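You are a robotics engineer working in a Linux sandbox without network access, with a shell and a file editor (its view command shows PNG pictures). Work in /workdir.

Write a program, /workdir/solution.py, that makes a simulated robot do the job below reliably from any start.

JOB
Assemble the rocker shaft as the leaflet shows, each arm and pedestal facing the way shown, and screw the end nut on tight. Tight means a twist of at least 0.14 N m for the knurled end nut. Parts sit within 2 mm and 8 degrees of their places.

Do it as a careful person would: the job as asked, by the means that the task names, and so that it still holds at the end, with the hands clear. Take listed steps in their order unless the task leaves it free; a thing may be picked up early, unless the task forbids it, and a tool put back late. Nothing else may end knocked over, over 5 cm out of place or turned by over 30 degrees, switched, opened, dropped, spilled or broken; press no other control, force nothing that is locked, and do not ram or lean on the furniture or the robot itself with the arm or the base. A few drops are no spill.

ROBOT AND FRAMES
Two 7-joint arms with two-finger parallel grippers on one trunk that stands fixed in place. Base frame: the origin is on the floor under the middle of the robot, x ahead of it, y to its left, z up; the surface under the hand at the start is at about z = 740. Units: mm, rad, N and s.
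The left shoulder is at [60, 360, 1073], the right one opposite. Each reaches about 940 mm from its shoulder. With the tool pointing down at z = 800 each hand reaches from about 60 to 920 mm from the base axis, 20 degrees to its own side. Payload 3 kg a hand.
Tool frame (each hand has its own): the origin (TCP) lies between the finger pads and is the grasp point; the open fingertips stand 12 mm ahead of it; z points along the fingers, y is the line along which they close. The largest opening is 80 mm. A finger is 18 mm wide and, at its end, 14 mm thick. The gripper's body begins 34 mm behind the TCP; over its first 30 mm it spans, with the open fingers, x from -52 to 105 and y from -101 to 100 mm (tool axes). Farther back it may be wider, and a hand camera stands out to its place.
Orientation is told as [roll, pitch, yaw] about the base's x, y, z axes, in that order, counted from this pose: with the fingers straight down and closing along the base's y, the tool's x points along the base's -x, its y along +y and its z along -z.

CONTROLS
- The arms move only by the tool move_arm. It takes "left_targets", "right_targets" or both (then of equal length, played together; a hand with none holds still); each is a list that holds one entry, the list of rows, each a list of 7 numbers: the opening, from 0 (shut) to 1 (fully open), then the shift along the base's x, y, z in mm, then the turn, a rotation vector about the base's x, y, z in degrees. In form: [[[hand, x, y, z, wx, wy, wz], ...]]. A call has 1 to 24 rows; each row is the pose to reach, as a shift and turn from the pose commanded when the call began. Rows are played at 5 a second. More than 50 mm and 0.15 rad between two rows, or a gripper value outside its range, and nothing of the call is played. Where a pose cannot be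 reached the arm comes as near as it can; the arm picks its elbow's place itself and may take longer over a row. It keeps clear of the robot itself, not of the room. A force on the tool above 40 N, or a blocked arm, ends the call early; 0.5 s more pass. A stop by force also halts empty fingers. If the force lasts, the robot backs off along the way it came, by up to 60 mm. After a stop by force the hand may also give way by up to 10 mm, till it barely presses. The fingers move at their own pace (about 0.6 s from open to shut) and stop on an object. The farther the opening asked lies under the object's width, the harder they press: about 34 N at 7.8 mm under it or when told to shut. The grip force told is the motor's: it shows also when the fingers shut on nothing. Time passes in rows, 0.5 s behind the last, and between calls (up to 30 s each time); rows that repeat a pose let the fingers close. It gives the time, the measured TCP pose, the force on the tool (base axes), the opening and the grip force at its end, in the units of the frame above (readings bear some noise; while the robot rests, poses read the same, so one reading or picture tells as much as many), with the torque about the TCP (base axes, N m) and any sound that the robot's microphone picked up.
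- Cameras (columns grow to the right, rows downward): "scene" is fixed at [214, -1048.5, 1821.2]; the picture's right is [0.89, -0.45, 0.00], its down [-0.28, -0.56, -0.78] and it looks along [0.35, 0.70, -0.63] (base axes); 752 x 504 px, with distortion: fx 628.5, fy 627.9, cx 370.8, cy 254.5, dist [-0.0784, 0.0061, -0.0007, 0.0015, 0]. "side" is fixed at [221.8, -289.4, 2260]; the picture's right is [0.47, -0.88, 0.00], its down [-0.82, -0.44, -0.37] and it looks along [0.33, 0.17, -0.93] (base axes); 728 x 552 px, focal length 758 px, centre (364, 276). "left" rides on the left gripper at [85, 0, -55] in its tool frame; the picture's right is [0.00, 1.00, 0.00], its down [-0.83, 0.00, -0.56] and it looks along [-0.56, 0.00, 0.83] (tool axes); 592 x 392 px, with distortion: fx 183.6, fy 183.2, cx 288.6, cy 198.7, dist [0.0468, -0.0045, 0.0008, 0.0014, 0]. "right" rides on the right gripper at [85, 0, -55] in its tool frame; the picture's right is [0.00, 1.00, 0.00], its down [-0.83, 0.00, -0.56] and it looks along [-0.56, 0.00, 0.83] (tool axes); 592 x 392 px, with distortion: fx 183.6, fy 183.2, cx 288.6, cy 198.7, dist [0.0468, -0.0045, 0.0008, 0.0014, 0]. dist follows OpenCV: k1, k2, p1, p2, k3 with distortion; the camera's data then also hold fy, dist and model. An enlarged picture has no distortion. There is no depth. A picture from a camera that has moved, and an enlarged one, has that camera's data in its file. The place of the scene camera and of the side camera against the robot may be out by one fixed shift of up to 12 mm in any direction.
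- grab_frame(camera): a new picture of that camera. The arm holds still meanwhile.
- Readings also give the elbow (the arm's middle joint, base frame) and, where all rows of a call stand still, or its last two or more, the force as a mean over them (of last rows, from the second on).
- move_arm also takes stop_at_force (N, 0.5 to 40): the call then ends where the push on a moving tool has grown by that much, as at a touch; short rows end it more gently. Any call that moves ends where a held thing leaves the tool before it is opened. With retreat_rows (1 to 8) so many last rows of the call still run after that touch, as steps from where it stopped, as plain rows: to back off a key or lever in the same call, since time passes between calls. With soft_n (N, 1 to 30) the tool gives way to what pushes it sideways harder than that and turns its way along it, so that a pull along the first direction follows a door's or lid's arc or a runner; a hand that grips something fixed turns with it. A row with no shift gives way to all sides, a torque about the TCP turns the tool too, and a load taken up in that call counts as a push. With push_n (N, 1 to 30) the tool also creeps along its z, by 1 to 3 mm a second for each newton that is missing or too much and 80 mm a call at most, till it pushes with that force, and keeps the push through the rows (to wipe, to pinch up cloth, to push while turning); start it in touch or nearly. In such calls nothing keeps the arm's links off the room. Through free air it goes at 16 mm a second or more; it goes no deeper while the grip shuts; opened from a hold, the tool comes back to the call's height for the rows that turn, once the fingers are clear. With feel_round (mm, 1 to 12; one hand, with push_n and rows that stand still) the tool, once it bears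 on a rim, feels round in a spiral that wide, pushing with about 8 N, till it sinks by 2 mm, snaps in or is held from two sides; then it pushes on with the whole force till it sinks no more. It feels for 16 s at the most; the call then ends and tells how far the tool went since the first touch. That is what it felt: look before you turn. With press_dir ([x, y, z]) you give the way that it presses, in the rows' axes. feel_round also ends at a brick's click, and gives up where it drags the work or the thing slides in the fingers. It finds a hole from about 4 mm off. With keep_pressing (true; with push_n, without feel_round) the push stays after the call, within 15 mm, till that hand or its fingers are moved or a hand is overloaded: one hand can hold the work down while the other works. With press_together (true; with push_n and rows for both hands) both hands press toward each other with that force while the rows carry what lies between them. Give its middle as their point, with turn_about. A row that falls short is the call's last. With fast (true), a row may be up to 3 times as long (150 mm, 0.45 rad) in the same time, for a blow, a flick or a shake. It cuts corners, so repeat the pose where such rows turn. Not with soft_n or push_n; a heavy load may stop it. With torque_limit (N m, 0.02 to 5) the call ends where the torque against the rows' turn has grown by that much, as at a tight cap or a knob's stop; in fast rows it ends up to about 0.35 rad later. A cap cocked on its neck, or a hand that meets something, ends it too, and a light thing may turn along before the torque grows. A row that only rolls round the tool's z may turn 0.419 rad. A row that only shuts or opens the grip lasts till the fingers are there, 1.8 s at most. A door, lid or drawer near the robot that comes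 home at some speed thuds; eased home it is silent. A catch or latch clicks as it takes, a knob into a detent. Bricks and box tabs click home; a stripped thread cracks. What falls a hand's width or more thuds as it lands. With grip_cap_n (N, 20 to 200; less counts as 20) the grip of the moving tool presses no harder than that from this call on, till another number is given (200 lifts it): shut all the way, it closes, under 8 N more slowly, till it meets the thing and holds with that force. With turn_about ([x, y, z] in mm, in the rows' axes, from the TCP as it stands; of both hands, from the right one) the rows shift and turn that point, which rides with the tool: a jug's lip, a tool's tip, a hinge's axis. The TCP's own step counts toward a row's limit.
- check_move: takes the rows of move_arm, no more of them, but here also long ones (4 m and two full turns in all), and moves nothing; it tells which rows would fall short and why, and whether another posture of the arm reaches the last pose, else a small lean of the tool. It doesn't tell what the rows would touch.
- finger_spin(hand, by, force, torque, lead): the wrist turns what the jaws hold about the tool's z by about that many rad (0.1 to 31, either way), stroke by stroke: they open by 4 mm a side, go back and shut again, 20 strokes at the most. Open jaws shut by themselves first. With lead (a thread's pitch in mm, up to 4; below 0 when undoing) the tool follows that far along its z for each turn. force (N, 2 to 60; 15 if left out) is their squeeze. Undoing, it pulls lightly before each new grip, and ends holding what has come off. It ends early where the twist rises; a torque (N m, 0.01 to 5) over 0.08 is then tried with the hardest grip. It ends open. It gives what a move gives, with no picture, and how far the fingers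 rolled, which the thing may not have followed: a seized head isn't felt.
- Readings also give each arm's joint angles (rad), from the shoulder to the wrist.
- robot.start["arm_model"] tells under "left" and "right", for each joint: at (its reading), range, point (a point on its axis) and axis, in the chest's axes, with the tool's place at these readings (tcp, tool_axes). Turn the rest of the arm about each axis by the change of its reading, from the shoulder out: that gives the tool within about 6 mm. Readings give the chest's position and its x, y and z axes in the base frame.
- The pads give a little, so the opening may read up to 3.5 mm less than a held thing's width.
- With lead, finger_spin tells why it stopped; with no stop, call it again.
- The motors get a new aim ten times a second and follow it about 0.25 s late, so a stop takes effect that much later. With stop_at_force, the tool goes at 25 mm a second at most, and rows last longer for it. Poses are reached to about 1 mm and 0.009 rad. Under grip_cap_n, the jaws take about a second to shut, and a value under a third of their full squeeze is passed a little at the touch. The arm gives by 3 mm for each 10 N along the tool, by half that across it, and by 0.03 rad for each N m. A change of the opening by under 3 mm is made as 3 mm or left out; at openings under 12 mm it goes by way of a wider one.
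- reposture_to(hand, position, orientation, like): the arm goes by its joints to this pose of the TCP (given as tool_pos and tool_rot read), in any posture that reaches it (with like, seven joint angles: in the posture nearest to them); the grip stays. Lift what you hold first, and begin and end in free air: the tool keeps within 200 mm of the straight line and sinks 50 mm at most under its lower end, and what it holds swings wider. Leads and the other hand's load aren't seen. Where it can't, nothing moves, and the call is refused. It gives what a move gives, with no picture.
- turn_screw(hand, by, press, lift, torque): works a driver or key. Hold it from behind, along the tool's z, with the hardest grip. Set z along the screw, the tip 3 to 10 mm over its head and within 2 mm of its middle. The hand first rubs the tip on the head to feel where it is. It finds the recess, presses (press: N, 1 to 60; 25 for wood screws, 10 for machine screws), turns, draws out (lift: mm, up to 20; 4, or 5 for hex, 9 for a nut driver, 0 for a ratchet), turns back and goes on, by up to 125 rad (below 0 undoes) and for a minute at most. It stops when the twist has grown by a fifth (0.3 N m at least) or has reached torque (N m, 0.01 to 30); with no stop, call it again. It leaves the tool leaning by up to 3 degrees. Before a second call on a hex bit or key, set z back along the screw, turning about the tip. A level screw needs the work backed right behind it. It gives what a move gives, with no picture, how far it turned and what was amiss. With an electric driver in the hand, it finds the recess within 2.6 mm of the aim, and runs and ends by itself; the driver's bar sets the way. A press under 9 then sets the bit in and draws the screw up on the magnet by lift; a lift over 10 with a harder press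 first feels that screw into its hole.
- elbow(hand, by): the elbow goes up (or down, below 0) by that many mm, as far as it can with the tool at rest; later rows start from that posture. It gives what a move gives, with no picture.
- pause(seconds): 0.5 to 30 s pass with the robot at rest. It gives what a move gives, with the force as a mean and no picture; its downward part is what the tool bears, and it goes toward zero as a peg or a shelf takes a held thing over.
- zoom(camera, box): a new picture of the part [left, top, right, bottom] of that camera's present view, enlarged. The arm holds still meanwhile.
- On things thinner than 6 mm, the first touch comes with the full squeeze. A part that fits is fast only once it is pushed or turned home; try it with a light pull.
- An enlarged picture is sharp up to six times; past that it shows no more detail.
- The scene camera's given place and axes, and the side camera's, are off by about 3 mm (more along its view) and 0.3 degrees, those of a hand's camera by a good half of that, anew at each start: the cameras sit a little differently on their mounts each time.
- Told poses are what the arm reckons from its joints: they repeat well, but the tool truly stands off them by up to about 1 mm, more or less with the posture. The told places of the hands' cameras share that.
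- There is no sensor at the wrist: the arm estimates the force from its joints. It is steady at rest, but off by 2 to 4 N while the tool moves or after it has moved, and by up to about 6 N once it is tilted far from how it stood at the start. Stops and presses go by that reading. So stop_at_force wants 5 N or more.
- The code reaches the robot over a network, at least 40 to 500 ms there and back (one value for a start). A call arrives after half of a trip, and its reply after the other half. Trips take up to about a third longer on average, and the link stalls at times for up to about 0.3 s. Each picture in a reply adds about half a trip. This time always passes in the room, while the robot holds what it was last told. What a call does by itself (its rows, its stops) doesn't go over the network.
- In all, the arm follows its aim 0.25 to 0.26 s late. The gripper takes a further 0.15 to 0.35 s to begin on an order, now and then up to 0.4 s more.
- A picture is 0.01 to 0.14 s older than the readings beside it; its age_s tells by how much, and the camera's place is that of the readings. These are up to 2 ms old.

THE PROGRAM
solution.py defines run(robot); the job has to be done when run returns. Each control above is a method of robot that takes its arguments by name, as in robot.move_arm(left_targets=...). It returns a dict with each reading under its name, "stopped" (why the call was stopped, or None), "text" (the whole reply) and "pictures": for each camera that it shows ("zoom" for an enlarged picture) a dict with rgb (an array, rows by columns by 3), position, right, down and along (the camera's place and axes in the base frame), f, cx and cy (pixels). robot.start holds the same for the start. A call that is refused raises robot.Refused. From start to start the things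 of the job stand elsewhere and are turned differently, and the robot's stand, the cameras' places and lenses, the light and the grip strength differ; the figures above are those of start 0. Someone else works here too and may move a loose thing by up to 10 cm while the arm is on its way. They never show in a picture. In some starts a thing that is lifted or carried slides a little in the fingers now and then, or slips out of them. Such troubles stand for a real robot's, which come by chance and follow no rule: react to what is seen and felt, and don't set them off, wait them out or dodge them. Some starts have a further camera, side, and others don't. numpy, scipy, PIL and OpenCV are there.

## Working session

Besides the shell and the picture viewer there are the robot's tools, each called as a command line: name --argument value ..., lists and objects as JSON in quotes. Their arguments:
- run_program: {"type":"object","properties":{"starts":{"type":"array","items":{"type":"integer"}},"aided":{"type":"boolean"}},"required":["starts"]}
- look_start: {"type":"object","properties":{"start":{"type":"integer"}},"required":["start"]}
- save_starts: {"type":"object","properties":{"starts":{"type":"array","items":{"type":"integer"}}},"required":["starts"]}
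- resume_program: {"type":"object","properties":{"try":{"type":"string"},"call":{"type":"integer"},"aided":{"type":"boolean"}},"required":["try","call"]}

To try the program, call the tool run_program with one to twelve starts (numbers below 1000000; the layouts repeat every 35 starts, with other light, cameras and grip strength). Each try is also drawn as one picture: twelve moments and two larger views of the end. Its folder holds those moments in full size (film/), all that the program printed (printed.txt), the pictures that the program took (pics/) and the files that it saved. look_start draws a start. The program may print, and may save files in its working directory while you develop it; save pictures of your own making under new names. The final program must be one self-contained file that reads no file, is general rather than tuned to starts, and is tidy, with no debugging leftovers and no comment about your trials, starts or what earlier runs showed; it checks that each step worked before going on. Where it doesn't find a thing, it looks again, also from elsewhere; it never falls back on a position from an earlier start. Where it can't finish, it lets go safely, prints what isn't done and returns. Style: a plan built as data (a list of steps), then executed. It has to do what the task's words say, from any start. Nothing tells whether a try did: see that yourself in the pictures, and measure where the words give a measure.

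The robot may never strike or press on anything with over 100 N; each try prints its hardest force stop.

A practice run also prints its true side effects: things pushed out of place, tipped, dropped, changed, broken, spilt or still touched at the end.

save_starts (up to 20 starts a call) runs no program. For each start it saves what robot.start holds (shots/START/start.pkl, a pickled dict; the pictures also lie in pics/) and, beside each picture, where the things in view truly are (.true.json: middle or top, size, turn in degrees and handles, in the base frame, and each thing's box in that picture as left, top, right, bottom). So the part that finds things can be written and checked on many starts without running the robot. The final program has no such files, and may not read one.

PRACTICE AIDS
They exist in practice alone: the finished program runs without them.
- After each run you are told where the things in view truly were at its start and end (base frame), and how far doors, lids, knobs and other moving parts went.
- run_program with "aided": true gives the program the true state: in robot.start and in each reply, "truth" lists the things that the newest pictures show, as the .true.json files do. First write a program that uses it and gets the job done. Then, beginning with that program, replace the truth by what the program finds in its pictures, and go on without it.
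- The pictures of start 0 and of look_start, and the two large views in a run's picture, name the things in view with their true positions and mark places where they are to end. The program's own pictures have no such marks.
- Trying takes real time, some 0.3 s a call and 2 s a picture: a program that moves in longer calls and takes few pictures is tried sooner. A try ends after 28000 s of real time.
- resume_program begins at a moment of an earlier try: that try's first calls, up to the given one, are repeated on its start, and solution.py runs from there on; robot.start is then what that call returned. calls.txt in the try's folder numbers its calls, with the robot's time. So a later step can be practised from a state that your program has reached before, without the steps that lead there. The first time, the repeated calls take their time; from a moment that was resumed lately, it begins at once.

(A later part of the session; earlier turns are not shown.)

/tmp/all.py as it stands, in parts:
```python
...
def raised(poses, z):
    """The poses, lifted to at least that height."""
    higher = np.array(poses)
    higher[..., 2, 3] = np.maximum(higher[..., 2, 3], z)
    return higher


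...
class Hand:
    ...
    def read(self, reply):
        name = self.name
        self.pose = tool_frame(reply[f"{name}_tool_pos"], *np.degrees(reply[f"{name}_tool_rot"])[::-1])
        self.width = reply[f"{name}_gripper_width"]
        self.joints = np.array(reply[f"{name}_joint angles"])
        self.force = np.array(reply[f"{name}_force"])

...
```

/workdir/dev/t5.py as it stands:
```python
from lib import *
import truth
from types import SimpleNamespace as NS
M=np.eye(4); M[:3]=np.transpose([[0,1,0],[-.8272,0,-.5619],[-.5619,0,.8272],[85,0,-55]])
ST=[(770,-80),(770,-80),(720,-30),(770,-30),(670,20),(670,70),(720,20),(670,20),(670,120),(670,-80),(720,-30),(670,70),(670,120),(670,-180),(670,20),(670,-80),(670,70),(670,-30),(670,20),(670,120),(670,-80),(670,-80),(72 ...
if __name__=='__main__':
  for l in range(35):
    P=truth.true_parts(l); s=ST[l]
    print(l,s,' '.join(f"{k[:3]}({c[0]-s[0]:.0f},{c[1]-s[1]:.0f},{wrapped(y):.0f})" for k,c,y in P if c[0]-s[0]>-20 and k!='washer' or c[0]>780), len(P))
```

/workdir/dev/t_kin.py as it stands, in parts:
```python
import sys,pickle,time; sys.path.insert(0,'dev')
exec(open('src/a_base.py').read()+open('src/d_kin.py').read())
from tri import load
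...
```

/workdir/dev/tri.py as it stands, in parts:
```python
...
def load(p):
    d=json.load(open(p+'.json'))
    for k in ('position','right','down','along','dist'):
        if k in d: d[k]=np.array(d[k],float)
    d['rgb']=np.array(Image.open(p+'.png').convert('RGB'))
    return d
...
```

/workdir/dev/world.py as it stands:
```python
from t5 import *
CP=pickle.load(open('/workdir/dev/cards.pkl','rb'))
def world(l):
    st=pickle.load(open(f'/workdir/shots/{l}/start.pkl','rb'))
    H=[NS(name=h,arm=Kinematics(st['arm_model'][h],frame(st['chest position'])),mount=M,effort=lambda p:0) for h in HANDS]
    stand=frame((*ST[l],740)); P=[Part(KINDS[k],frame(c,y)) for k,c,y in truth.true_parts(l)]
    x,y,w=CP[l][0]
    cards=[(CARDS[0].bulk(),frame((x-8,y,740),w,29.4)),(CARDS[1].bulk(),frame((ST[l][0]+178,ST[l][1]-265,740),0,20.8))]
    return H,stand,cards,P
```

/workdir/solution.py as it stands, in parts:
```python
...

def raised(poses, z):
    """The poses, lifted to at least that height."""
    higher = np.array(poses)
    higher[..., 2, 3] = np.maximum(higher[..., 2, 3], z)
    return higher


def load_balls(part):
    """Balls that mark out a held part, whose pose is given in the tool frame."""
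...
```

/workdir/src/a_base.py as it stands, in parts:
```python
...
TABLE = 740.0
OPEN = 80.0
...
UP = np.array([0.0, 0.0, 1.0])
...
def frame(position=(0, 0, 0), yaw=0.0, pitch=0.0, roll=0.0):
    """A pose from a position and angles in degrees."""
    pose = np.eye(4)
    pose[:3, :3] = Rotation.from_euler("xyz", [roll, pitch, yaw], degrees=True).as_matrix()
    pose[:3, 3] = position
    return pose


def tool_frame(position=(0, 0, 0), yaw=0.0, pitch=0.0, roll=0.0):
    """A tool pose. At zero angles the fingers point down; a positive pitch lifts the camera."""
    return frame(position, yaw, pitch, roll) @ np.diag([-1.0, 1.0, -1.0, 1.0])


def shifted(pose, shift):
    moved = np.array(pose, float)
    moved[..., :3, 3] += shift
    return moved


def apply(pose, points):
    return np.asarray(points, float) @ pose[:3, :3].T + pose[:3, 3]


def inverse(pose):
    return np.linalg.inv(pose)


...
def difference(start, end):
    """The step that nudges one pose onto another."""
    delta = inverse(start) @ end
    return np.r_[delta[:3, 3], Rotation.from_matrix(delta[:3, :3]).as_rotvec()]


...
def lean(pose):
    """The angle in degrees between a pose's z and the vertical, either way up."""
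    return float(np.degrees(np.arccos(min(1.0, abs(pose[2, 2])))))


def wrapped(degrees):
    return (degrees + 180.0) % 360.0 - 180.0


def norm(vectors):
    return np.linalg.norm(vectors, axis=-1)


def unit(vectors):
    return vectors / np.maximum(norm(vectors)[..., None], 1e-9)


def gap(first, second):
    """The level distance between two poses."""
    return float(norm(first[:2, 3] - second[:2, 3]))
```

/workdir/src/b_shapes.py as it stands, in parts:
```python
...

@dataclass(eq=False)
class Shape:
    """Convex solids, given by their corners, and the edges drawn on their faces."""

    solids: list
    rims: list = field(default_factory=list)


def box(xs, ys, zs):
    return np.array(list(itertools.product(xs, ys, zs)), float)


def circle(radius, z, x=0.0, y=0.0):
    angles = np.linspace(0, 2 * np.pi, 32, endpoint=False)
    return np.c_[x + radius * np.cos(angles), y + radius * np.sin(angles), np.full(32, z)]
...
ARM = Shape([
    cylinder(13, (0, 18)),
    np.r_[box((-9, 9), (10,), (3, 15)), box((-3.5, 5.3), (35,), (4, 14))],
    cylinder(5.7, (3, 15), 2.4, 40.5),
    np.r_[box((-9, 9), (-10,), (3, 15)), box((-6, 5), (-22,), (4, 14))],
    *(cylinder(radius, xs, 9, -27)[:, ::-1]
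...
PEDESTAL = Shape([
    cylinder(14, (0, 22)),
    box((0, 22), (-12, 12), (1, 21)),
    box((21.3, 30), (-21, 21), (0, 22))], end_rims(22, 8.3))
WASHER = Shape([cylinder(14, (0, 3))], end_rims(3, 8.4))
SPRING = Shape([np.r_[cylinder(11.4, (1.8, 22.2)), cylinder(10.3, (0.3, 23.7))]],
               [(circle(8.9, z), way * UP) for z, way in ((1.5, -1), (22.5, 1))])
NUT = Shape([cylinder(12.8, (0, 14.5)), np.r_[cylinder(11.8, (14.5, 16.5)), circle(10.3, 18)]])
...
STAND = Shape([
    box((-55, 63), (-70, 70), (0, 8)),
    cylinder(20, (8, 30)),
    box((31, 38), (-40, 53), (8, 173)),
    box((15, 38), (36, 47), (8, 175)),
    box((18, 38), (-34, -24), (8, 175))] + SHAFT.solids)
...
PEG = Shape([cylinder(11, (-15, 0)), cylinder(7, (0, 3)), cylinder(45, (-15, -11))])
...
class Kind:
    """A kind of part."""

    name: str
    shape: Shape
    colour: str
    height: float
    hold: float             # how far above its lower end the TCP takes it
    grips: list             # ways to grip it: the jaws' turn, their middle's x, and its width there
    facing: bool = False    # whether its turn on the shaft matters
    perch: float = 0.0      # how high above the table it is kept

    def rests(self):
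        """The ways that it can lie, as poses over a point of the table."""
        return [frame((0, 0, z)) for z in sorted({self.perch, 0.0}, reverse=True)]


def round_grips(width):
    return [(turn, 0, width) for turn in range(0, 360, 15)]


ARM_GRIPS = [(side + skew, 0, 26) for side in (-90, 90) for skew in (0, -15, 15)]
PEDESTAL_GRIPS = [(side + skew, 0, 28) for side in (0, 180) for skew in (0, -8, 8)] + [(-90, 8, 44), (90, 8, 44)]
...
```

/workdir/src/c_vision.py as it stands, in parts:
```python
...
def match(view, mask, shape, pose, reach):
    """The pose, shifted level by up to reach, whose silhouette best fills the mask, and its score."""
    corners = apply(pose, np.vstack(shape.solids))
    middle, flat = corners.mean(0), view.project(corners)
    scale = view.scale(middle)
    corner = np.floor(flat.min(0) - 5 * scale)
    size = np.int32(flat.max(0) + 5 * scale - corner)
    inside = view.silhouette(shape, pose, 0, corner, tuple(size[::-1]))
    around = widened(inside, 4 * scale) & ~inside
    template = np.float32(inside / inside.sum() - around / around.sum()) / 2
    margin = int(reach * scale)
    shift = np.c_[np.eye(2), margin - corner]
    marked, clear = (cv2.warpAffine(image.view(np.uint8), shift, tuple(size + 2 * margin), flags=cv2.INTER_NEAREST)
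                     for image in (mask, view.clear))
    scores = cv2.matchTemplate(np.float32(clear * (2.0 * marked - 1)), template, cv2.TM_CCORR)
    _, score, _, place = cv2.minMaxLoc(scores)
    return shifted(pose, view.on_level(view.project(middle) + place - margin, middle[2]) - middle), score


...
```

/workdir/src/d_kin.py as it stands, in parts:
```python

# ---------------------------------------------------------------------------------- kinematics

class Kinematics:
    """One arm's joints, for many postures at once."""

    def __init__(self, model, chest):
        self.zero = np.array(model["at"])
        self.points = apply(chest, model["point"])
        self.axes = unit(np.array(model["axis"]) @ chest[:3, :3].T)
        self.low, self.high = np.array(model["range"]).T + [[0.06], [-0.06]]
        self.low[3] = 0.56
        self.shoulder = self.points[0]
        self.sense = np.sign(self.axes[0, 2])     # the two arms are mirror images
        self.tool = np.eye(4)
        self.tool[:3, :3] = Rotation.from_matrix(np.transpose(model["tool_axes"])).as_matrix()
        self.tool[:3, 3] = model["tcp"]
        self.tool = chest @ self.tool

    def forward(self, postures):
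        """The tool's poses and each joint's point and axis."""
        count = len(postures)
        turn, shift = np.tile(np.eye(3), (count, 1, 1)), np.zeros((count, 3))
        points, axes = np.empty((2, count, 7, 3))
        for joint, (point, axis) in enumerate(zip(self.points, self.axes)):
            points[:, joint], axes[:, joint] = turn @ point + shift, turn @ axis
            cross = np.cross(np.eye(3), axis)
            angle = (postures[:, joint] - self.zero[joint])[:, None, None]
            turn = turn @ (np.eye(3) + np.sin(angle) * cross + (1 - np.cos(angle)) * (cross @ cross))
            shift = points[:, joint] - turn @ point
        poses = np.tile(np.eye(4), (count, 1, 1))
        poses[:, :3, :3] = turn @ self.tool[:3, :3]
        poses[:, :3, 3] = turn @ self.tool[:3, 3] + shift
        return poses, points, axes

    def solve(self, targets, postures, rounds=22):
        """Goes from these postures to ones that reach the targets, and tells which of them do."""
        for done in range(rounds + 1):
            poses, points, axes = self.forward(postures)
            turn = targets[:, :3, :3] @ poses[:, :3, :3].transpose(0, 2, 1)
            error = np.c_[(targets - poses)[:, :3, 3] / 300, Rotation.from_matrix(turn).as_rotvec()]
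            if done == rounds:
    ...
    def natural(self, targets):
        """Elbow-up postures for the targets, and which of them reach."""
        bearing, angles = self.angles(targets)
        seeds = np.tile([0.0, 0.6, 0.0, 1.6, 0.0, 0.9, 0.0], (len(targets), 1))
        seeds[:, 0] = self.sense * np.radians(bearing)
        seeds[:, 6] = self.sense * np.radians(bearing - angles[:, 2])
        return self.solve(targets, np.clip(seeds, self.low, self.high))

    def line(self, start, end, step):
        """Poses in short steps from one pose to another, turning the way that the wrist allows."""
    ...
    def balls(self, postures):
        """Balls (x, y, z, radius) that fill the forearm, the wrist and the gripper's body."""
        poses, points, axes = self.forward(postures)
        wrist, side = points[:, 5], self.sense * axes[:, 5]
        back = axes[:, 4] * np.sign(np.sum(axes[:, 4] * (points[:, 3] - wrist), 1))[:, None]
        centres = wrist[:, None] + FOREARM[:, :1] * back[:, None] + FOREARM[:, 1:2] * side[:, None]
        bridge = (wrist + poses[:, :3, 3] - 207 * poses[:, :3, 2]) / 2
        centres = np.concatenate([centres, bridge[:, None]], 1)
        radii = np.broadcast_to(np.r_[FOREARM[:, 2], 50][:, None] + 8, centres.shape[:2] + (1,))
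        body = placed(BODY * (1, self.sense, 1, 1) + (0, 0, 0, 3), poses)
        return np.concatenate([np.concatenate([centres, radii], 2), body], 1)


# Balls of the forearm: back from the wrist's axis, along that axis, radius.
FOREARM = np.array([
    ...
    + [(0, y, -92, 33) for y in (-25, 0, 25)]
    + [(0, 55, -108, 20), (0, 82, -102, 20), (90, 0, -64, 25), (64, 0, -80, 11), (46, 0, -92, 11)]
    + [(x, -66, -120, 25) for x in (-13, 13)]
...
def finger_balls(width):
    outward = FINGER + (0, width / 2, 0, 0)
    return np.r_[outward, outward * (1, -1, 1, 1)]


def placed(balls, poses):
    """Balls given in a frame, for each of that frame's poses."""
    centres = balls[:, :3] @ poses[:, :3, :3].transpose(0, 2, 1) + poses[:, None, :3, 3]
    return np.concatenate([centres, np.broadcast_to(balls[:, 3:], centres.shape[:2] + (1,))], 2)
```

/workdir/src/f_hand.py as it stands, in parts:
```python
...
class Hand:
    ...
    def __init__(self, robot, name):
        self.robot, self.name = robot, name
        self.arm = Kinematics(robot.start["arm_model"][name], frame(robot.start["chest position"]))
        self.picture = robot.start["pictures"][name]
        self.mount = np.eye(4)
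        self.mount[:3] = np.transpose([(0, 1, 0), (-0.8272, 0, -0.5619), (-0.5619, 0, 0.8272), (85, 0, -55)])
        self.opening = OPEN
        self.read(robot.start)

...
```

```bash
cd /workdir; python3 - <<'EOF'
import re
p='src/a_base.py'; s=open(p).read()
s=s.replace('''def shifted(pose, shift):''','''def tool_frames(angles):
    """Tool poses at the origin for many rows of yaw, pitch and roll."""
    poses = np.tile(np.eye(4), (len(angles), 1, 1))
    poses[:, :3, :3] = Rotation.from_euler("ZYX", angles, degrees=True).as_matrix() * (-1, 1, -1)
    return poses


def grid(*axes):
    return np.array(list(itertools.product(*axes)), float)


def shifted(pose, shift):''')
s=s.replace('''def apply(pose, points):''','''def raised(poses, z):
    """The poses, lifted to at least that height."""
    higher = np.array(poses)
    higher[..., 2, 3] = np.maximum(higher[..., 2, 3], z)
    return higher


def apply(pose, points):''')
s=s.replace('''    return float(np.degrees(np.arccos(min(1.0, abs(pose[2, 2])))))''','''    return np.degrees(np.arccos(np.minimum(1.0, np.abs(pose[..., 2, 2]))))''')
open(p,'w').write(s)
p='src/b_shapes.py'; s=open(p).read()
s=s.replace('''    rims: list = field(default_factory=list)
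''','''    rims: list = field(default_factory=list)

    def moved(self, pose):
        return Shape([apply(pose, solid) for solid in self.solids],
                     [(apply(pose, rim), pose[:3, :3] @ facing) for rim, facing in self.rims])

    def corners(self, pose):
        return apply(pose, np.vstack(self.solids))
''')
s=s.replace('''    return np.array(list(itertools.product(xs, ys, zs)), float)''','''    return grid(xs, ys, zs)''')
s=s.replace('''    facing: bool = False    # whether its turn on the shaft matters
''','''    spots: tuple = ()       # where on its top a fingertip can slide it about
    rolls: tuple = (0,)     # by how much the jaws may lean sideways when they take it
    facing: bool = False    # whether its turn on the shaft matters
''')
a=s.index('KINDS = '); b=s.index('@dataclass(eq=False)\nclass Part')
s=s[:a]+'''ARM_SPOTS = ((0, 0, 18), (-1, -27, 15), (2.4, 40, 15))
PEDESTAL_SPOTS = ((0, 0, 22), (-10, 0, 22), (0, 10, 22), (0, -10, 22), (26, 16, 22), (26, -16, 22))
KINDS = {kind.name: kind for kind in (
    Kind("red arm", ARM, "red", 18, 16, ARM_GRIPS, ARM_SPOTS, facing=True),
    Kind("blue arm", ARM, "blue", 18, 16, ARM_GRIPS, ARM_SPOTS, facing=True),
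    Kind("washer", WASHER, "brass", 3, 6.5, round_grips(28), ((0, 0, 3),), perch=15),
    Kind("pedestal", PEDESTAL, "grey", 22, 19, PEDESTAL_GRIPS, PEDESTAL_SPOTS, facing=True),
    Kind("spring", SPRING, "grey", 24, 20, round_grips(23), rolls=(0, -12, 12, -20, 20, -26, 26)),
    Kind("end nut", NUT, "grey", 18, 18, round_grips(26), ((0, 0, 18),)))}


'''+s[b:]
open(p,'w').write(s)
p='src/c_vision.py'; s=open(p).read()
s=s.replace("corners = apply(pose, np.vstack(shape.solids))","corners = shape.corners(pose)")
open(p,'w').write(s)
p='src/d_kin.py'; s=open(p).read()
s=s.replace("[:, None] + 8, centres","[:, None] + 5, centres").replace("+ (0, 0, 0, 3), poses)","+ (0, 0, 0, 2), poses)").replace("(90, 0, -64, 25)","(90, 0, -64, 22)")
s=s.replace('''        return self.solve(targets, np.clip(seeds, self.low, self.high))''','''        postures = np.clip(seeds, self.low, self.high)
        reached = norm(targets[:, :3, 3] - 207 * targets[:, :3, 2] - self.shoulder) < 808
        if reached.any():
            postures[reached], reached[reached] = self.solve(targets[reached], postures[reached])
        return postures, reached & (np.abs(postures[:, 2]) < 0.3)''')
open(p,'w').write(s)
EOF
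cat > src/e_plan.py <<'EOF'

# ------------------------------------------------------------------------------------ planning

SAFE_Z = 995.0      # a TCP this high carries any part over the shaft
ROOMY = 20.0        # more clearance than this counts as the same
TIGHT = 9.0         # with less clearance than this, the arm feels its way
PITCHES = (0, -12, 15, -24, 30, 45, 56)
BAYS = ((50, -140, 0), (50, 140, 0))    # beside the stand, where a hand has room


class Room:
    """What the robot has to keep clear of, as boxes with rounded upright edges."""

    def __init__(self, things):
        self.boxes = []
        for shape, pose in things:
            for solid in shape.solids:
                low, high = solid.min(0), solid.max(0)
                half = (high - low) / 2
                rounding = half[0] if len(solid) > 8 and abs(half[0] - half[1]) < 0.01 else 0.0
                top = apply(pose, solid)[:, 2].max()
                self.boxes.append((pose @ frame(low + half), half - (rounding, rounding, 0), rounding, top))

    def clearance(self, balls):
        """For each set of balls, the least distance to the table or to a box."""
        bottoms = balls[..., 2] - balls[..., 3]
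        least = np.where(bottoms < TABLE, bottoms - TABLE - ROOMY, ROOMY)
        for pose, half, rounding, top in self.boxes:
            low = bottoms < top + ROOMY
            near = balls[low]
            beyond = np.abs((near[:, :3] - pose[:3, 3]) @ pose[:3, :3]) - half
            level = np.maximum(norm(np.maximum(beyond[:, :2], 0)) - rounding, 0)
            least[low] = np.minimum(least[low], np.hypot(level, np.maximum(beyond[:, 2], 0)) - near[:, 3])
        return least.min(-1)

    def check(self, arm, poses, opening, load=None):
        """The clearance at each tool pose, far below zero out of reach, and the postures there."""
        postures, reached = arm.natural(poses)
        clearance = np.full(len(poses), -99.0)
        if reached.any():
            extra = finger_balls(opening) if load is None else np.r_[finger_balls(opening), load]
            balls = np.concatenate([arm.balls(postures[reached]), placed(extra, poses[reached])], 1)
            clearance[reached] = self.clearance(balls)
        return clearance, postures

    def cost(self, arm, poses, opening):
        """How awkward it is to come straight down to each pose; infinite where it can't be done."""
        clearance, postures = self.check(arm, poses, opening)
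        cost, clear = np.full(len(poses), np.inf), clearance > 1
        if clear.any():
            above, reached = arm.natural(raised(poses[clear], SAFE_Z))
            spare = np.minimum(np.minimum(postures[clear], above) - arm.low,
                               arm.high - np.maximum(postures[clear], above))
            strain = 8 * np.maximum(0.4 - spare, 0).sum(1)
            cost[clear] = np.where(reached, 12 / clearance[clear] + strain, np.inf)
        return cost

    def shows(self, cameras, point):
        """Whether each hand camera has a free view of a point on the table, ahead of the fingers."""
        eyes, target = cameras[:, :3, 3], point + 24 * UP
        shares = np.linspace(0, 1, 25)[:, None]
        cone = np.dstack([target + shares * (eyes - target)[:, None], np.tile(18 * (1 - shares), (len(eyes), 1, 1))])
        x, y, z = np.einsum("ni,nij->jn", point - eyes, cameras[:, :3, :3])
        return (self.clearance(cone) > 0) & (np.abs(x) < 0.9 * z) & (-0.75 * z < y) & (y < 0.15 * z)

    def route(self, arm, start, goal, opening, load=None, shaft=None):
        """Tool poses that go up and across until they are over the goal; or None.

        A load stays as low as is clear, and for the shaft it rises only when it is near.
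        """
        is_short = gap(start, goal) < 40 and norm(difference(start, goal)[3:]) < 0.3
        heights = (0, 800, 860) * (is_short or load is not None) + (SAFE_Z, 1040, 1090)
        ways = [[raised(start, z), raised(goal, z)] for z in heights]
        if shaft is not None:
            sides = unit((start - shaft)[:3, 3] * (1, 1, 0)), np.array([-1, 0, 0])
            feet = [shifted(goal, 130 * side - (0, 0, goal[2, 3])) for side in sides]
            ways = [[raised(start, z), raised(foot, z), raised(foot, goal[2, 3] + 10), shifted(goal, 10 * UP)]
                    for z in (800, 860) for foot in feet if gap(start, shaft) > 150] + ways[3:]
        middle = (540, (start[1, 3] + goal[1, 3]) / 2, 1070)
        ways.append([raised(start, 1070), *(shifted(end, middle - end[:3, 3]) for end in (start, goal)),
                     raised(goal, 1070)])
        for stops in ways:
            across = np.concatenate([arm.line(*ends, 15) for ends in zip(stops, stops[1:])])
            if self.check(arm, np.array([stops[0], *across]), opening, load)[0].min() > TIGHT:
                step = 45 if load is None else 30
                return np.concatenate([arm.line(*ends, step) for ends in zip([start, *stops], stops)])
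        return None


def load_balls(shape, pose):
    """Small balls that mark out a shape."""
    points = np.vstack([solid[::max(1, len(solid) // 12)] for solid in shape.solids])
    return np.c_[apply(pose, points), np.full(len(points), 1)]


def viewpoint(room, hand, point, heights):
    """The cost and the tool pose of the best place from which a hand can look at a point."""
    choices = grid(range(-180, 180, 30), (0, 70, 140, 210), heights)
    poses = tool_frames(np.c_[choices[:, 0], np.zeros((len(choices), 2))])
    poses[:, :3, 3] = point + (choices[:, 1:2] - 85) * poses[:, :3, 0]
    poses[:, 2, 3] = choices[:, 2]
    cameras = poses @ hand.mount
    costs = 4 * room.cost(hand.arm, poses, hand.opening) + np.abs(choices[:, 0]) / 60 + hand.effort(poses)
    costs += norm(cameras[:, :3, 3] - point) / 60 + np.abs(choices[:, 1] / (choices[:, 2] - TABLE) - 0.4) * 3
    costs[~room.shows(cameras, point)] = np.inf
    return costs.min(), poses[costs.argmin()]


@dataclass
class Transfer:
    """A way to take a part and put it somewhere."""

    cost: float
    hand: "Hand"
    part: Part
    pose: np.ndarray        # the tool's pose at the grasp
    opening: float          # the jaws' opening on the way down
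    width: float            # the part's width between the pads
    held: np.ndarray        # the part's pose in the tool frame
    target: np.ndarray      # the part's pose when it is let go


def grasps(part, pitches, rolls):
    """Ways to grip a part: the tool's angles and poses, the part's widths and how awkward each is."""
    kind, rows = part.kind, []
    for (turn, x, width), pitch, roll in itertools.product(kind.grips, pitches, rolls):
        closing = (part.pose @ frame(yaw=turn))[:3, 1]
        if abs(closing[2]) < 0.15:
            awkward = abs(pitch) / 8 + abs(roll) / 4 + width / 20 + kind.facing * abs(wrapped(4 * turn)) / 40
            place = apply(part.pose, (x, 0, kind.height / 2)) + (kind.hold - kind.height / 2) * UP
            rows.append([np.degrees(np.arctan2(-closing[0], closing[1])), pitch, roll, *place, width, awkward])
    rows = np.reshape(rows, (-1, 8))
    poses = shifted(tool_frames(rows[:, :3]), rows[:, 3:6])
    lowest = (poses[:, 2, :3] @ box((-9, 9), (-33, 33), (12,)).T).min(1)
    return rows[:, :3], raised(poses, TABLE + 3 - lowest), rows[:, 6], rows[:, 7]


def transfer(room, hand, part, targets, bias, pitches=PITCHES, rolls=(0,)):
    """The best way for a hand to bring a part to one of the targets, which each add a cost; or None."""
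    angles, poses, widths, awkward = grasps(part, pitches, rolls)
    costs, openings = np.full(len(poses), np.inf), widths + 16
    for width, spare in itertools.product(set(widths), (16, 8)):
        chosen = np.flatnonzero((widths == width) & (costs > 1))
        cost = room.cost(hand.arm, poses[chosen], width + spare) + (16 - spare) / 4
        better = chosen[cost < costs[chosen]]
        openings[better], costs[chosen] = width + spare, np.minimum(cost, costs[chosen])
    costs += awkward + hand.effort(poses)
    best = None
    for index in np.argsort(costs)[:np.isfinite(costs).sum()]:
        if best and best.cost < costs[index] + 2:
            break
        square = shifted(tool_frame((0, 0, 0), *angles[index, :2]), poses[index, :3, 3])
        held = inverse(square) @ part.pose
        drops = targets @ inverse(held)
        ends = costs[index] + room.cost(hand.arm, drops, widths[index] + 4) + bias
        ends += np.abs(hand.arm.angles(drops)[1][:, 2]) / 150
        if ends.min() < (best.cost if best else np.inf):
            best = Transfer(ends.min(), hand, part, poses[index], openings[index], widths[index], held,
                            targets[ends.argmin()])
    return best


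@dataclass
class Slide:
    """A way to slide a part over the table under one fingertip."""

    cost: float
    hand: "Hand"
    part: Part
    pose: np.ndarray        # the tool's pose at the touch
    shift: np.ndarray
    opening: float = OPEN


def shade(stand, points):
    """How far points lie from the free places beside the stand."""
    return norm((points[..., None, :] - apply(stand, BAYS))[..., :2]).min(-1)


def free_runs(room, stand, part):
    """Straight runs, as rows of shifts, that bring a part toward a free place without a bump."""
    marks = load_balls(part.kind.shape, part.pose)
    marks[:, 2] = TABLE + 3
    least = min(2.0, room.clearance(marks[None])[0] - 0.1)
    for angle in np.radians(range(0, 360, 20)):
        shifts = np.outer(np.arange(12, 130, 12), (np.cos(angle), np.sin(angle), 0))
        gains = -np.diff(shade(stand, part.pose[:3, 3] + np.r_[np.zeros((1, 3)), shifts]))
        free = (room.clearance(marks + np.c_[shifts, 0 * gains][:, None]) > least) & (gains > 2)
        if free[0]:
            yield shifts[:np.cumprod(free).sum()]


def slide(room, hand, part, stand, spot):
    """The best way for a hand to slide a part toward a free place by a spot on its top; or None."""
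    angles = grid(range(-180, 180, 9), range(-30, 61, 9), range(-48, 49, 9))
    poses = tool_frames(angles)
    corners = box((-9, 9), (-54, -40, 40, 54), (12,)) @ poses[:, :3, :3].transpose(0, 2, 1)
    weights = np.exp(corners[..., 2].min(1, keepdims=True) - corners[..., 2])[..., None]
    poses[:, :3, 3] = apply(part.pose, spot) - 2 * UP - (weights * corners).sum(1) / weights.sum(1)
    starts, postures = room.check(hand.arm, poses, OPEN)
    spare = np.minimum(postures - hand.arm.low, hand.arm.high - postures)[:, 4:].min(1)
    awkward = np.abs(angles[:, 1:]).sum(1) / 30 + 8 * np.maximum(0.4 - spare, 0)
    chosen = np.argsort(awkward - starts)[:min(120, np.sum(starts > -5))]
    chosen = chosen[hand.arm.natural(raised(poses[chosen], SAFE_Z))[1]]
    best = None
    for shifts in free_runs(room, stand, part):
        alive, least = chosen, starts[chosen]
        for shift in shifts:
            if not len(alive):
                break
            least = np.minimum(least, room.check(hand.arm, shifted(poses[alive], shift), OPEN)[0])
            gain = shade(stand, part.pose[:3, 3]) - shade(stand, part.pose[:3, 3] + shift)
            costs = np.where(least > -5, 90 / np.maximum(least + 8, 1) + awkward[alive] - gain / 12, np.inf)
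            if gain > 6 and costs.min() < (best.cost if best else np.inf):
                best = Slide(costs.min(), hand, part, poses[alive[costs.argmin()]], shift)
            alive, least = alive[least > -5], least[least > -5]
    return best
EOF
cat > dev/t10.py <<'EOF'
from world import *
def sim(l):
    H,stand,cards,P=world(l); t=time.time()
    pegs=[(PEG,p.pose) for p in P if p.kind.perch]
    stack=[(ARM,stand@frame((0,0,z))) for z in (37,77,125)]
    room=lambda p,st=[]:Room([(STAND,stand)]+cards+st+pegs+[(q.kind.shape,q.pose) for q in P if q is not p])
    def cheapest(xs): xs=[x for x in xs if x]; return min(xs,key=lambda x:x.cost) if xs else None
    def direct(p):
        nut=p.kind.name=='end nut'
        T=np.array([stand@frame((0,0,z),y) for y in ([0] if p.kind.facing else range(0,360,30)) for z in ((195,) if nut else (172,178))])
        return cheapest(transfer(room(p,stack),h,p,T,0,(0,) if nut else PITCHES) for h in H)
    def move(p):
        T=np.array([frame((480,0,800),y) for y in range(0,360,30)])
        return cheapest(transfer(room(p),h,p,T,0,PITCHES,p.kind.rolls) for h in H)
    log=''; stuck=list(P)
    for it in range(12):
        stuck=[p for p in stuck if (lambda d:d is None or d.cost>11)(direct(p))]
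        if not stuck: break
        stuck.sort(key=lambda p:shade(stand,p.pose[:3,3])); done=False
        for p in stuck:
            m=move(p); s=None
            if not m or m.cost>11:
                for spot in p.kind.spots:
                    s=cheapest([s]+[slide(room(p),h,p,stand,spot) for h in H])
                    if s and s.cost<8: break
            rel=(p.pose[:2,3]-ST[l]).round().astype(int).tolist()
            if m and (not s or m.cost<=11):
                a=m.hand.arm.angles(m.pose[None])[1][0].round()
                log+=f' MOVE {p.kind.name[:3]}{rel}{m.hand.name[0]}{a[::-1].astype(int).tolist()}c{m.cost:.0f}'; P.remove(p); stuck.remove(p); done=True; break
            if s:
                log+=f' SLIDE {p.kind.name[:3]}{rel}{s.hand.name[0]}{s.shift[:2].round().astype(int).tolist()}cl{room(p).check(s.hand.arm,s.pose[None],80)[0][0]:.0f}'; p.pose=shifted(p.pose,s.shift); done=True; break
        if not done: log+=f' STUCK {[(p.kind.name,(p.pose[:2,3]-ST[l]).round().tolist()) for p in stuck]}'; break
    print(l,log,round(time.time()-t),flush=True)
for l in map(int,sys.argv[1:]): sim(l)
EOF
export OMP_NUM_THREADS=1 OPENBLAS_NUM_THREADS=1; (python3 dev/t10.py $(seq 0 16) > /tmp/o1 2>&1 & python3 dev/t10.py $(seq 17 34) > /tmp/o2 2>&1; wait); cat /tmp/o1 /tmp/o2
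```

```text
0  MOVE blu[51, 166]l[-125, 15, 0]c10 SLIDE end[144, -97]r[-37, -31]cl14 MOVE end[107, -128]r[20, -12, 0]c9 5
1  3
2  MOVE ped[143, -100]r[-15, -24, 0]c9 4
3  MOVE spr[82, -50]r[-115, 45, -12]c20 7
4  SLIDE blu[166, -58]r[-45, -16]cl8 SLIDE blu[121, -74]r[-36, 0]cl20 SLIDE blu[85, -74]r[-18, -15]cl16 STUCK [('blue arm', [67.0, -90.0])] 14
5  SLIDE ped[79, 25]l[10, 59]cl15 SLIDE ped[89, 84]l[-12, 0]cl18 SLIDE ped[77, 84]l[-11, 4]cl15 SLIDE ped[66, 88]l[-6, 35]cl13 SLIDE ped[60, 123]l[2, 12]cl12 SLIDE ped[154, 37]l[-18, 15]cl8 SLIDE ped[136, 52]l[-46, 39]cl3 SLIDE ped[90, 91]l[-24, 0]cl20 SLIDE ped[66, 91]l[-6, 10]cl16 STUCK [('pedestal', [62.0, 135.0]), ('pedestal', [60.0, 101.0])] 63
6  SLIDE end[104, -44]r[-54, -94]cl8 5
7  4
8  SLIDE blu[180, -34]l[-12, -21]cl7 SLIDE blu[168, -55]r[-45, -16]cl7 MOVE blu[123, -71]r[190, 15, 0]c11 7
9  MOVE spr[118, -9]r[164, -12, -12]c10 SLIDE ped[185, 6]r[-92, -77]cl4 5
10  MOVE end[128, -170]r[8, -12, 0]c4 SLIDE ped[151, -55]r[-30, -52]cl9 STUCK [('pedestal', [121.0, -107.0])] 8
11  MOVE spr[165, -69]r[103, 0, -26]c13 3
12  MOVE ped[113, -5]l[-149, -12, 0]c11 4
13  SLIDE blu[91, 180]l[-46, -39]cl20 MOVE spr[79, -50]r[18, 15, 12]c8 SLIDE blu[189, 34]r[-23, 8]cl17 SLIDE blu[167, 42]r[-12, 0]cl19 SLIDE blu[155, 42]r[-9, 8]cl15 SLIDE blu[145, 50]r[-48, 0]cl11 SLIDE blu[97, 50]r[-4, 24]cl20 MOVE ped[102, 321]l[6, 0, 0]c3 STUCK [('blue arm', [93.0, 73.0])] 22
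14  MOVE red[122, -75]r[183, 15, 0]c8 4
15  3
16  SLIDE end[125, -35]r[-45, -16]cl11 SLIDE ped[168, 49]l[-83, 69]cl9 SLIDE ped[86, 119]l[-28, 23]cl20 STUCK [('end nut', [80.0, -51.0])] 13
17  MOVE blu[110, -134]r[-117, 45, 0]c11 3
18  4
19  SLIDE blu[168, -40]l[-4, -24]cl10 SLIDE blu[164, -64]r[-23, 8]cl9 SLIDE blu[142, -55]r[-34, -12]cl19 SLIDE blu[108, -68]r[-42, -73]cl20 13
20  SLIDE ped[132, 51]l[-36, 62]cl13 SLIDE ped[96, 113]l[-11, -4]cl20 STUCK [('pedestal', [84.0, 109.0])] 17
21  SLIDE ped[160, -42]r[-83, -69]cl14 5
22  5
23  SLIDE ped[124, 21]l[-60, 104]cl7 6
24  SLIDE blu[50, 163]l[-4, -24]cl20 SLIDE ped[166, -40]r[4, -24]cl-2 SLIDE ped[170, -63]r[-9, -8]cl6 SLIDE ped[161, -71]r[-11, -4]cl7 SLIDE ped[149, -75]r[-28, -23]cl13 SLIDE ped[122, -98]r[-23, 8]cl20 STUCK [('pedestal', [99.0, -90.0])] 18
25  SLIDE ped[172, -6]r[-30, -52]cl4 SLIDE ped[142, -58]r[-12, 0]cl11 SLIDE ped[130, -58]r[-12, 0]cl13 STUCK [('pedestal', [118.0, -58.0])] 11
26  SLIDE end[115, 55]l[-54, 94]cl6 6
27  SLIDE red[115, -53]r[-12, -21]cl20 SLIDE red[103, -74]r[2, -12]cl20 MOVE red[105, -86]r[-1, -12, 0]c15 8
28  4
29  SLIDE red[143, 14]l[-60, 104]cl15 6
30  SLIDE red[99, 128]l[-45, 16]cl20 SLIDE end[115, -79]r[-37, -31]cl20 SLIDE ped[108, 42]l[-17, 95]cl10 MOVE ped[92, 137]l[-2, -12, 0]c6 9
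31  SLIDE ped[157, -3]l[-48, 83]cl8 6
32  SLIDE ped[107, 83]l[-64, 54]cl20 SLIDE red[191, -41]r[-28, -23]cl6 SLIDE red[164, -64]r[-11, 4]cl7 SLIDE red[152, -60]r[-36, 0]cl12 STUCK [('red arm', [116.0, -60.0])] 14
33  SLIDE blu[124, -7]r[-18, -31]cl9 STUCK [('blue arm', [106.0, -38.0])] 8
34  4
```

```bash
cd /workdir; cp src/d_kin.py dev/old_kin.py; python3 - <<'EOF'
p='src/d_kin.py'; s=open(p).read()
tail=s[s.index('# Balls of the forearm'):]
head='''
# ---------------------------------------------------------------------------------- kinematics

UPPER_ARM, FOREARM = 326.6, 392.8       # from the shoulder to the elbow, and on to the wrist
ELBOW_SETS = np.radians([14.63, 12.13])  # how far these two links' own axes point above the elbow
WRIST_LINK, HAND_LINK = 88.0, 207.0     # from the wrist to the tool's axis, and along it to the TCP


class Kinematics:
    """One arm with its elbow at the highest, for many tool poses at once."""

    def __init__(self, model, chest):
        self.shoulder = np.add(model["point"][0], chest)
        self.sense = np.sign(model["axis"][0][2])     # the two arms are mirror images
        self.low, self.high = np.array(model["range"]).T + [[0.08], [-0.08]]
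        self.low[3], self.low[5] = 0.6, 0.25

    def solve(self, poses):
        """The joint angles, whether they reach the poses, and the balls that fill the forearm."""
        along = poses[:, :3, 2]
        flange = poses[:, :3, 3] - HAND_LINK * along
        forearm, link = flange - self.shoulder, 0
        for _ in range(10):
            wanted = unit(forearm - dot(forearm, along)[:, None] * along)
            link = unit(link + 1.5 * wanted)
            wrist = flange - WRIST_LINK * link
            reach = wrist - self.shoulder
            span = np.clip(norm(reach), 100, UPPER_ARM + FOREARM)
            slope, outward = np.arccos(reach[:, 2] / norm(reach)), unit(reach * (1, 1, 0))
            drop = slope + ELBOW_SETS[1] + corner(FOREARM, span, UPPER_ARM)
            forearm = np.sin(drop)[:, None] * outward + np.cos(drop)[:, None] * UP
        rise, side = slope - ELBOW_SETS[0] - corner(UPPER_ARM, span, FOREARM), np.cross(link, along)
        joints = np.transpose([
            self.sense * np.arctan2(reach[:, 1], reach[:, 0]), rise, 0 * rise, drop - rise,
            self.sense * twist(np.cross(UP, outward), side, forearm), np.arccos(dot(forearm, along)),
            self.sense * twist(-link, poses[:, :3, 0], along)])
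        joints[:, 6] -= 2 * np.pi * (joints[:, 6] > self.high[6])
        reached = (norm(link - wanted) < 0.02) & np.all((self.low < joints) & (joints < self.high), 1)
        centres = wrist[:, None] + FOREARM_BALLS[:, :3] @ np.stack([-forearm, self.sense * side, link], 1)
        return joints, reached, np.dstack([centres, np.tile(FOREARM_BALLS[:, 3], (len(poses), 1))])

    def strain(self, joints):
        """A cost for being near the end of the reach or of a joint's range."""
        return 8 * np.maximum(0.35 - np.minimum(joints - self.low, self.high - joints), 0).sum(1)

    def angles(self, poses):
        """The tool's yaw, pitch and roll, with the yaw counted the way that the wrist is wound."""
        offset = poses[:, :3, 3] - 150 * poses[:, :3, 2] - self.shoulder
        bearing = np.degrees(np.arctan2(offset[:, 1], offset[:, 0]))
        angles = Rotation.from_matrix(poses[:, :3, :3] * (-1, 1, -1)).as_euler("ZYX", degrees=True)
        unwound = bearing - self.sense * np.degrees(self.low[6] + self.high[6]) / 2
        angles[:, 0] = unwound + wrapped(angles[:, 0] - unwound)
        return angles

    def line(self, start, end, step):
        """Poses in short steps from one pose to another, turning the way that the wrist allows."""
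        ends = np.array([start, end])
        angles = self.angles(ends)
        if norm(difference(start, end)[3:]) < 0.3:
            angles[1, 0] = angles[0, 0] + wrapped(angles[1, 0] - angles[0, 0])
        count = int(max(norm((end - start)[:3, 3]) / step, np.abs(angles[1] - angles[0]).sum() / 7.5)) + 1
        return shifted(tool_frames(np.linspace(*angles, count + 1)), np.linspace(*ends[:, :3, 3], count + 1))[1:]

    def hand_balls(self, opening):
        """Balls that fill the gripper, in the tool frame."""
        finger = FINGER_BALLS + (0, opening / 2, 0, 0)
        return np.r_[BODY_BALLS * (1, self.sense, 1, 1), finger, finger * (1, -1, 1, 1)]


def corner(first, second, opposite):
    """A triangle's angle between two of its sides."""
    return np.arccos(np.clip((first ** 2 + second ** 2 - opposite ** 2) / (2 * first * second), -1, 1))


def twist(start, end, axis):
    return np.arctan2(dot(np.cross(start, end), axis), dot(start, end))


# Balls of the forearm: back from the wrist, along the wrist's axis, toward the tool's axis; radius.
FOREARM_BALLS = np.array([
    (0, 0, 0, 54), (0, 40, 0, 57), (0, 82, 0, 56), (40, 88, 0, 46), (80, 88, 0, 42), (120, 80, 0, 44),
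    (160, 55, 0, 54), (200, 25, 0, 62), (240, 0, 0, 64), (290, 0, 0, 66), (340, 0, 0, 70), (0, 0, 44, 54)], float)

# Balls of the gripper's body, its camera and the last links, in the tool frame.
BODY_BALLS = np.array(
    [(x, y, -44, 12) for x in (-10, 10) for y in np.linspace(-90, 90, 13)]
    + [(0, y, z, r) for z, r in ((-58, 25), (-80, 28)) for y in np.linspace(-79, 79, 9)]
    + [(0, y, -92, 35) for y in (-25, 0, 25)]
    + [(0, 55, -108, 22), (0, 82, -102, 22), (90, 0, -64, 24), (64, 0, -80, 13), (46, 0, -92, 13)]
    + [(x, -66, -120, 27) for x in (-13, 13)]
    + [(0, 0, z, 50) for z in (-130, -160, -195, -230, -250)], float)

# Balls of one finger, with y counted outward from its pad.
FINGER_BALLS = np.array(
    [(x, y, z, 2) for x in (-7, 0, 7) for y in (2, 12) for z in (10, 3, -4)]
    + [(x, 10, -13, 7) for x in (-3, 3)] + [(0, 15, -25, 11)], float)


'''
open(p,'w').write(head+tail[tail.index('def placed'):])
p='src/a_base.py'; s=open(p).read()
s=s.replace('''def unit(vectors):''','''def dot(first, second):
    return np.sum(first * second, axis=-1)


def unit(vectors):''')
open(p,'w').write(s)
EOF
sed -i "s/frame(st\['chest position'\])/st['chest position']/" dev/world.py; sed -i 's/frame(robot.start\["chest position"\])/robot.start["chest position"]/' src/f_hand.py
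cat > dev/t11.py <<'EOF'
from world import *
ns=dict(globals()); exec(open('dev/old_kin.py').read(),ns)
st=pickle.load(open('shots/0/start.pkl','rb')); H,*_=world(0); rng=np.random.default_rng(0)
print({tuple(np.round(pickle.load(open(f'shots/{l}/start.pkl','rb'))['chest axes'],2).ravel()) for l in range(35)})
for h in H:
    old=ns['Kinematics'](st['arm_model'][h.name],frame(st['chest position']))
    P=shifted(tool_frames(rng.uniform((-180,-30,-48),(180,60,48),(3000,3))),rng.uniform((400,-400,760),(900,400,1100),(3000,3)))
    t=time.time(); q,ok,B=h.arm.solve(P); t1=time.time()-t; q0,ok0=old.natural(P); F=old.forward(q)[0]
    both=ok&ok0
    print(t1,ok.sum(),ok0.sum(),both.sum(),np.abs(F-P)[ok,:3,3].max(),np.abs(F-P)[ok,:3,:3].max(),np.abs(B[both,:,:3]-old.balls(q[both])[:,:12,:3]).max())
    m=ok0&~ok; print(np.percentile(q0[m][:,[2,3,5,6]],[5,25,50,75,95],axis=0).round(2))
EOF
python3 dev/t11.py
```

```text
{(np.float64(1.0), np.float64(0.0), np.float64(0.0), np.float64(0.0), np.float64(1.0), np.float64(0.0), np.float64(0.0), np.float64(0.0), np.float64(1.0))}
0.008811473846435547 1493 1556 1377 0.2528270384725033 0.0003444141968846348 0.1901699361901592
[[-0.21  0.56 -0.5  -3.59]
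 [-0.03  1.67 -0.2  -2.87]
 [ 0.    2.06  0.12 -1.55]
 [ 0.05  2.4   0.31  0.38]
 [ 0.24  2.78  1.79  2.01]]
0.008126020431518555 1442 1509 1340 0.2887137818264591 0.0003293156625033822 0.1518408428977125
[[-0.22  0.56 -0.43 -3.59]
 [-0.05  1.5  -0.05 -3.05]
 [ 0.    1.97  0.14 -1.36]
 [ 0.07  2.39  0.65  1.36]
 [ 0.23  2.8   1.76  2.02]]
```

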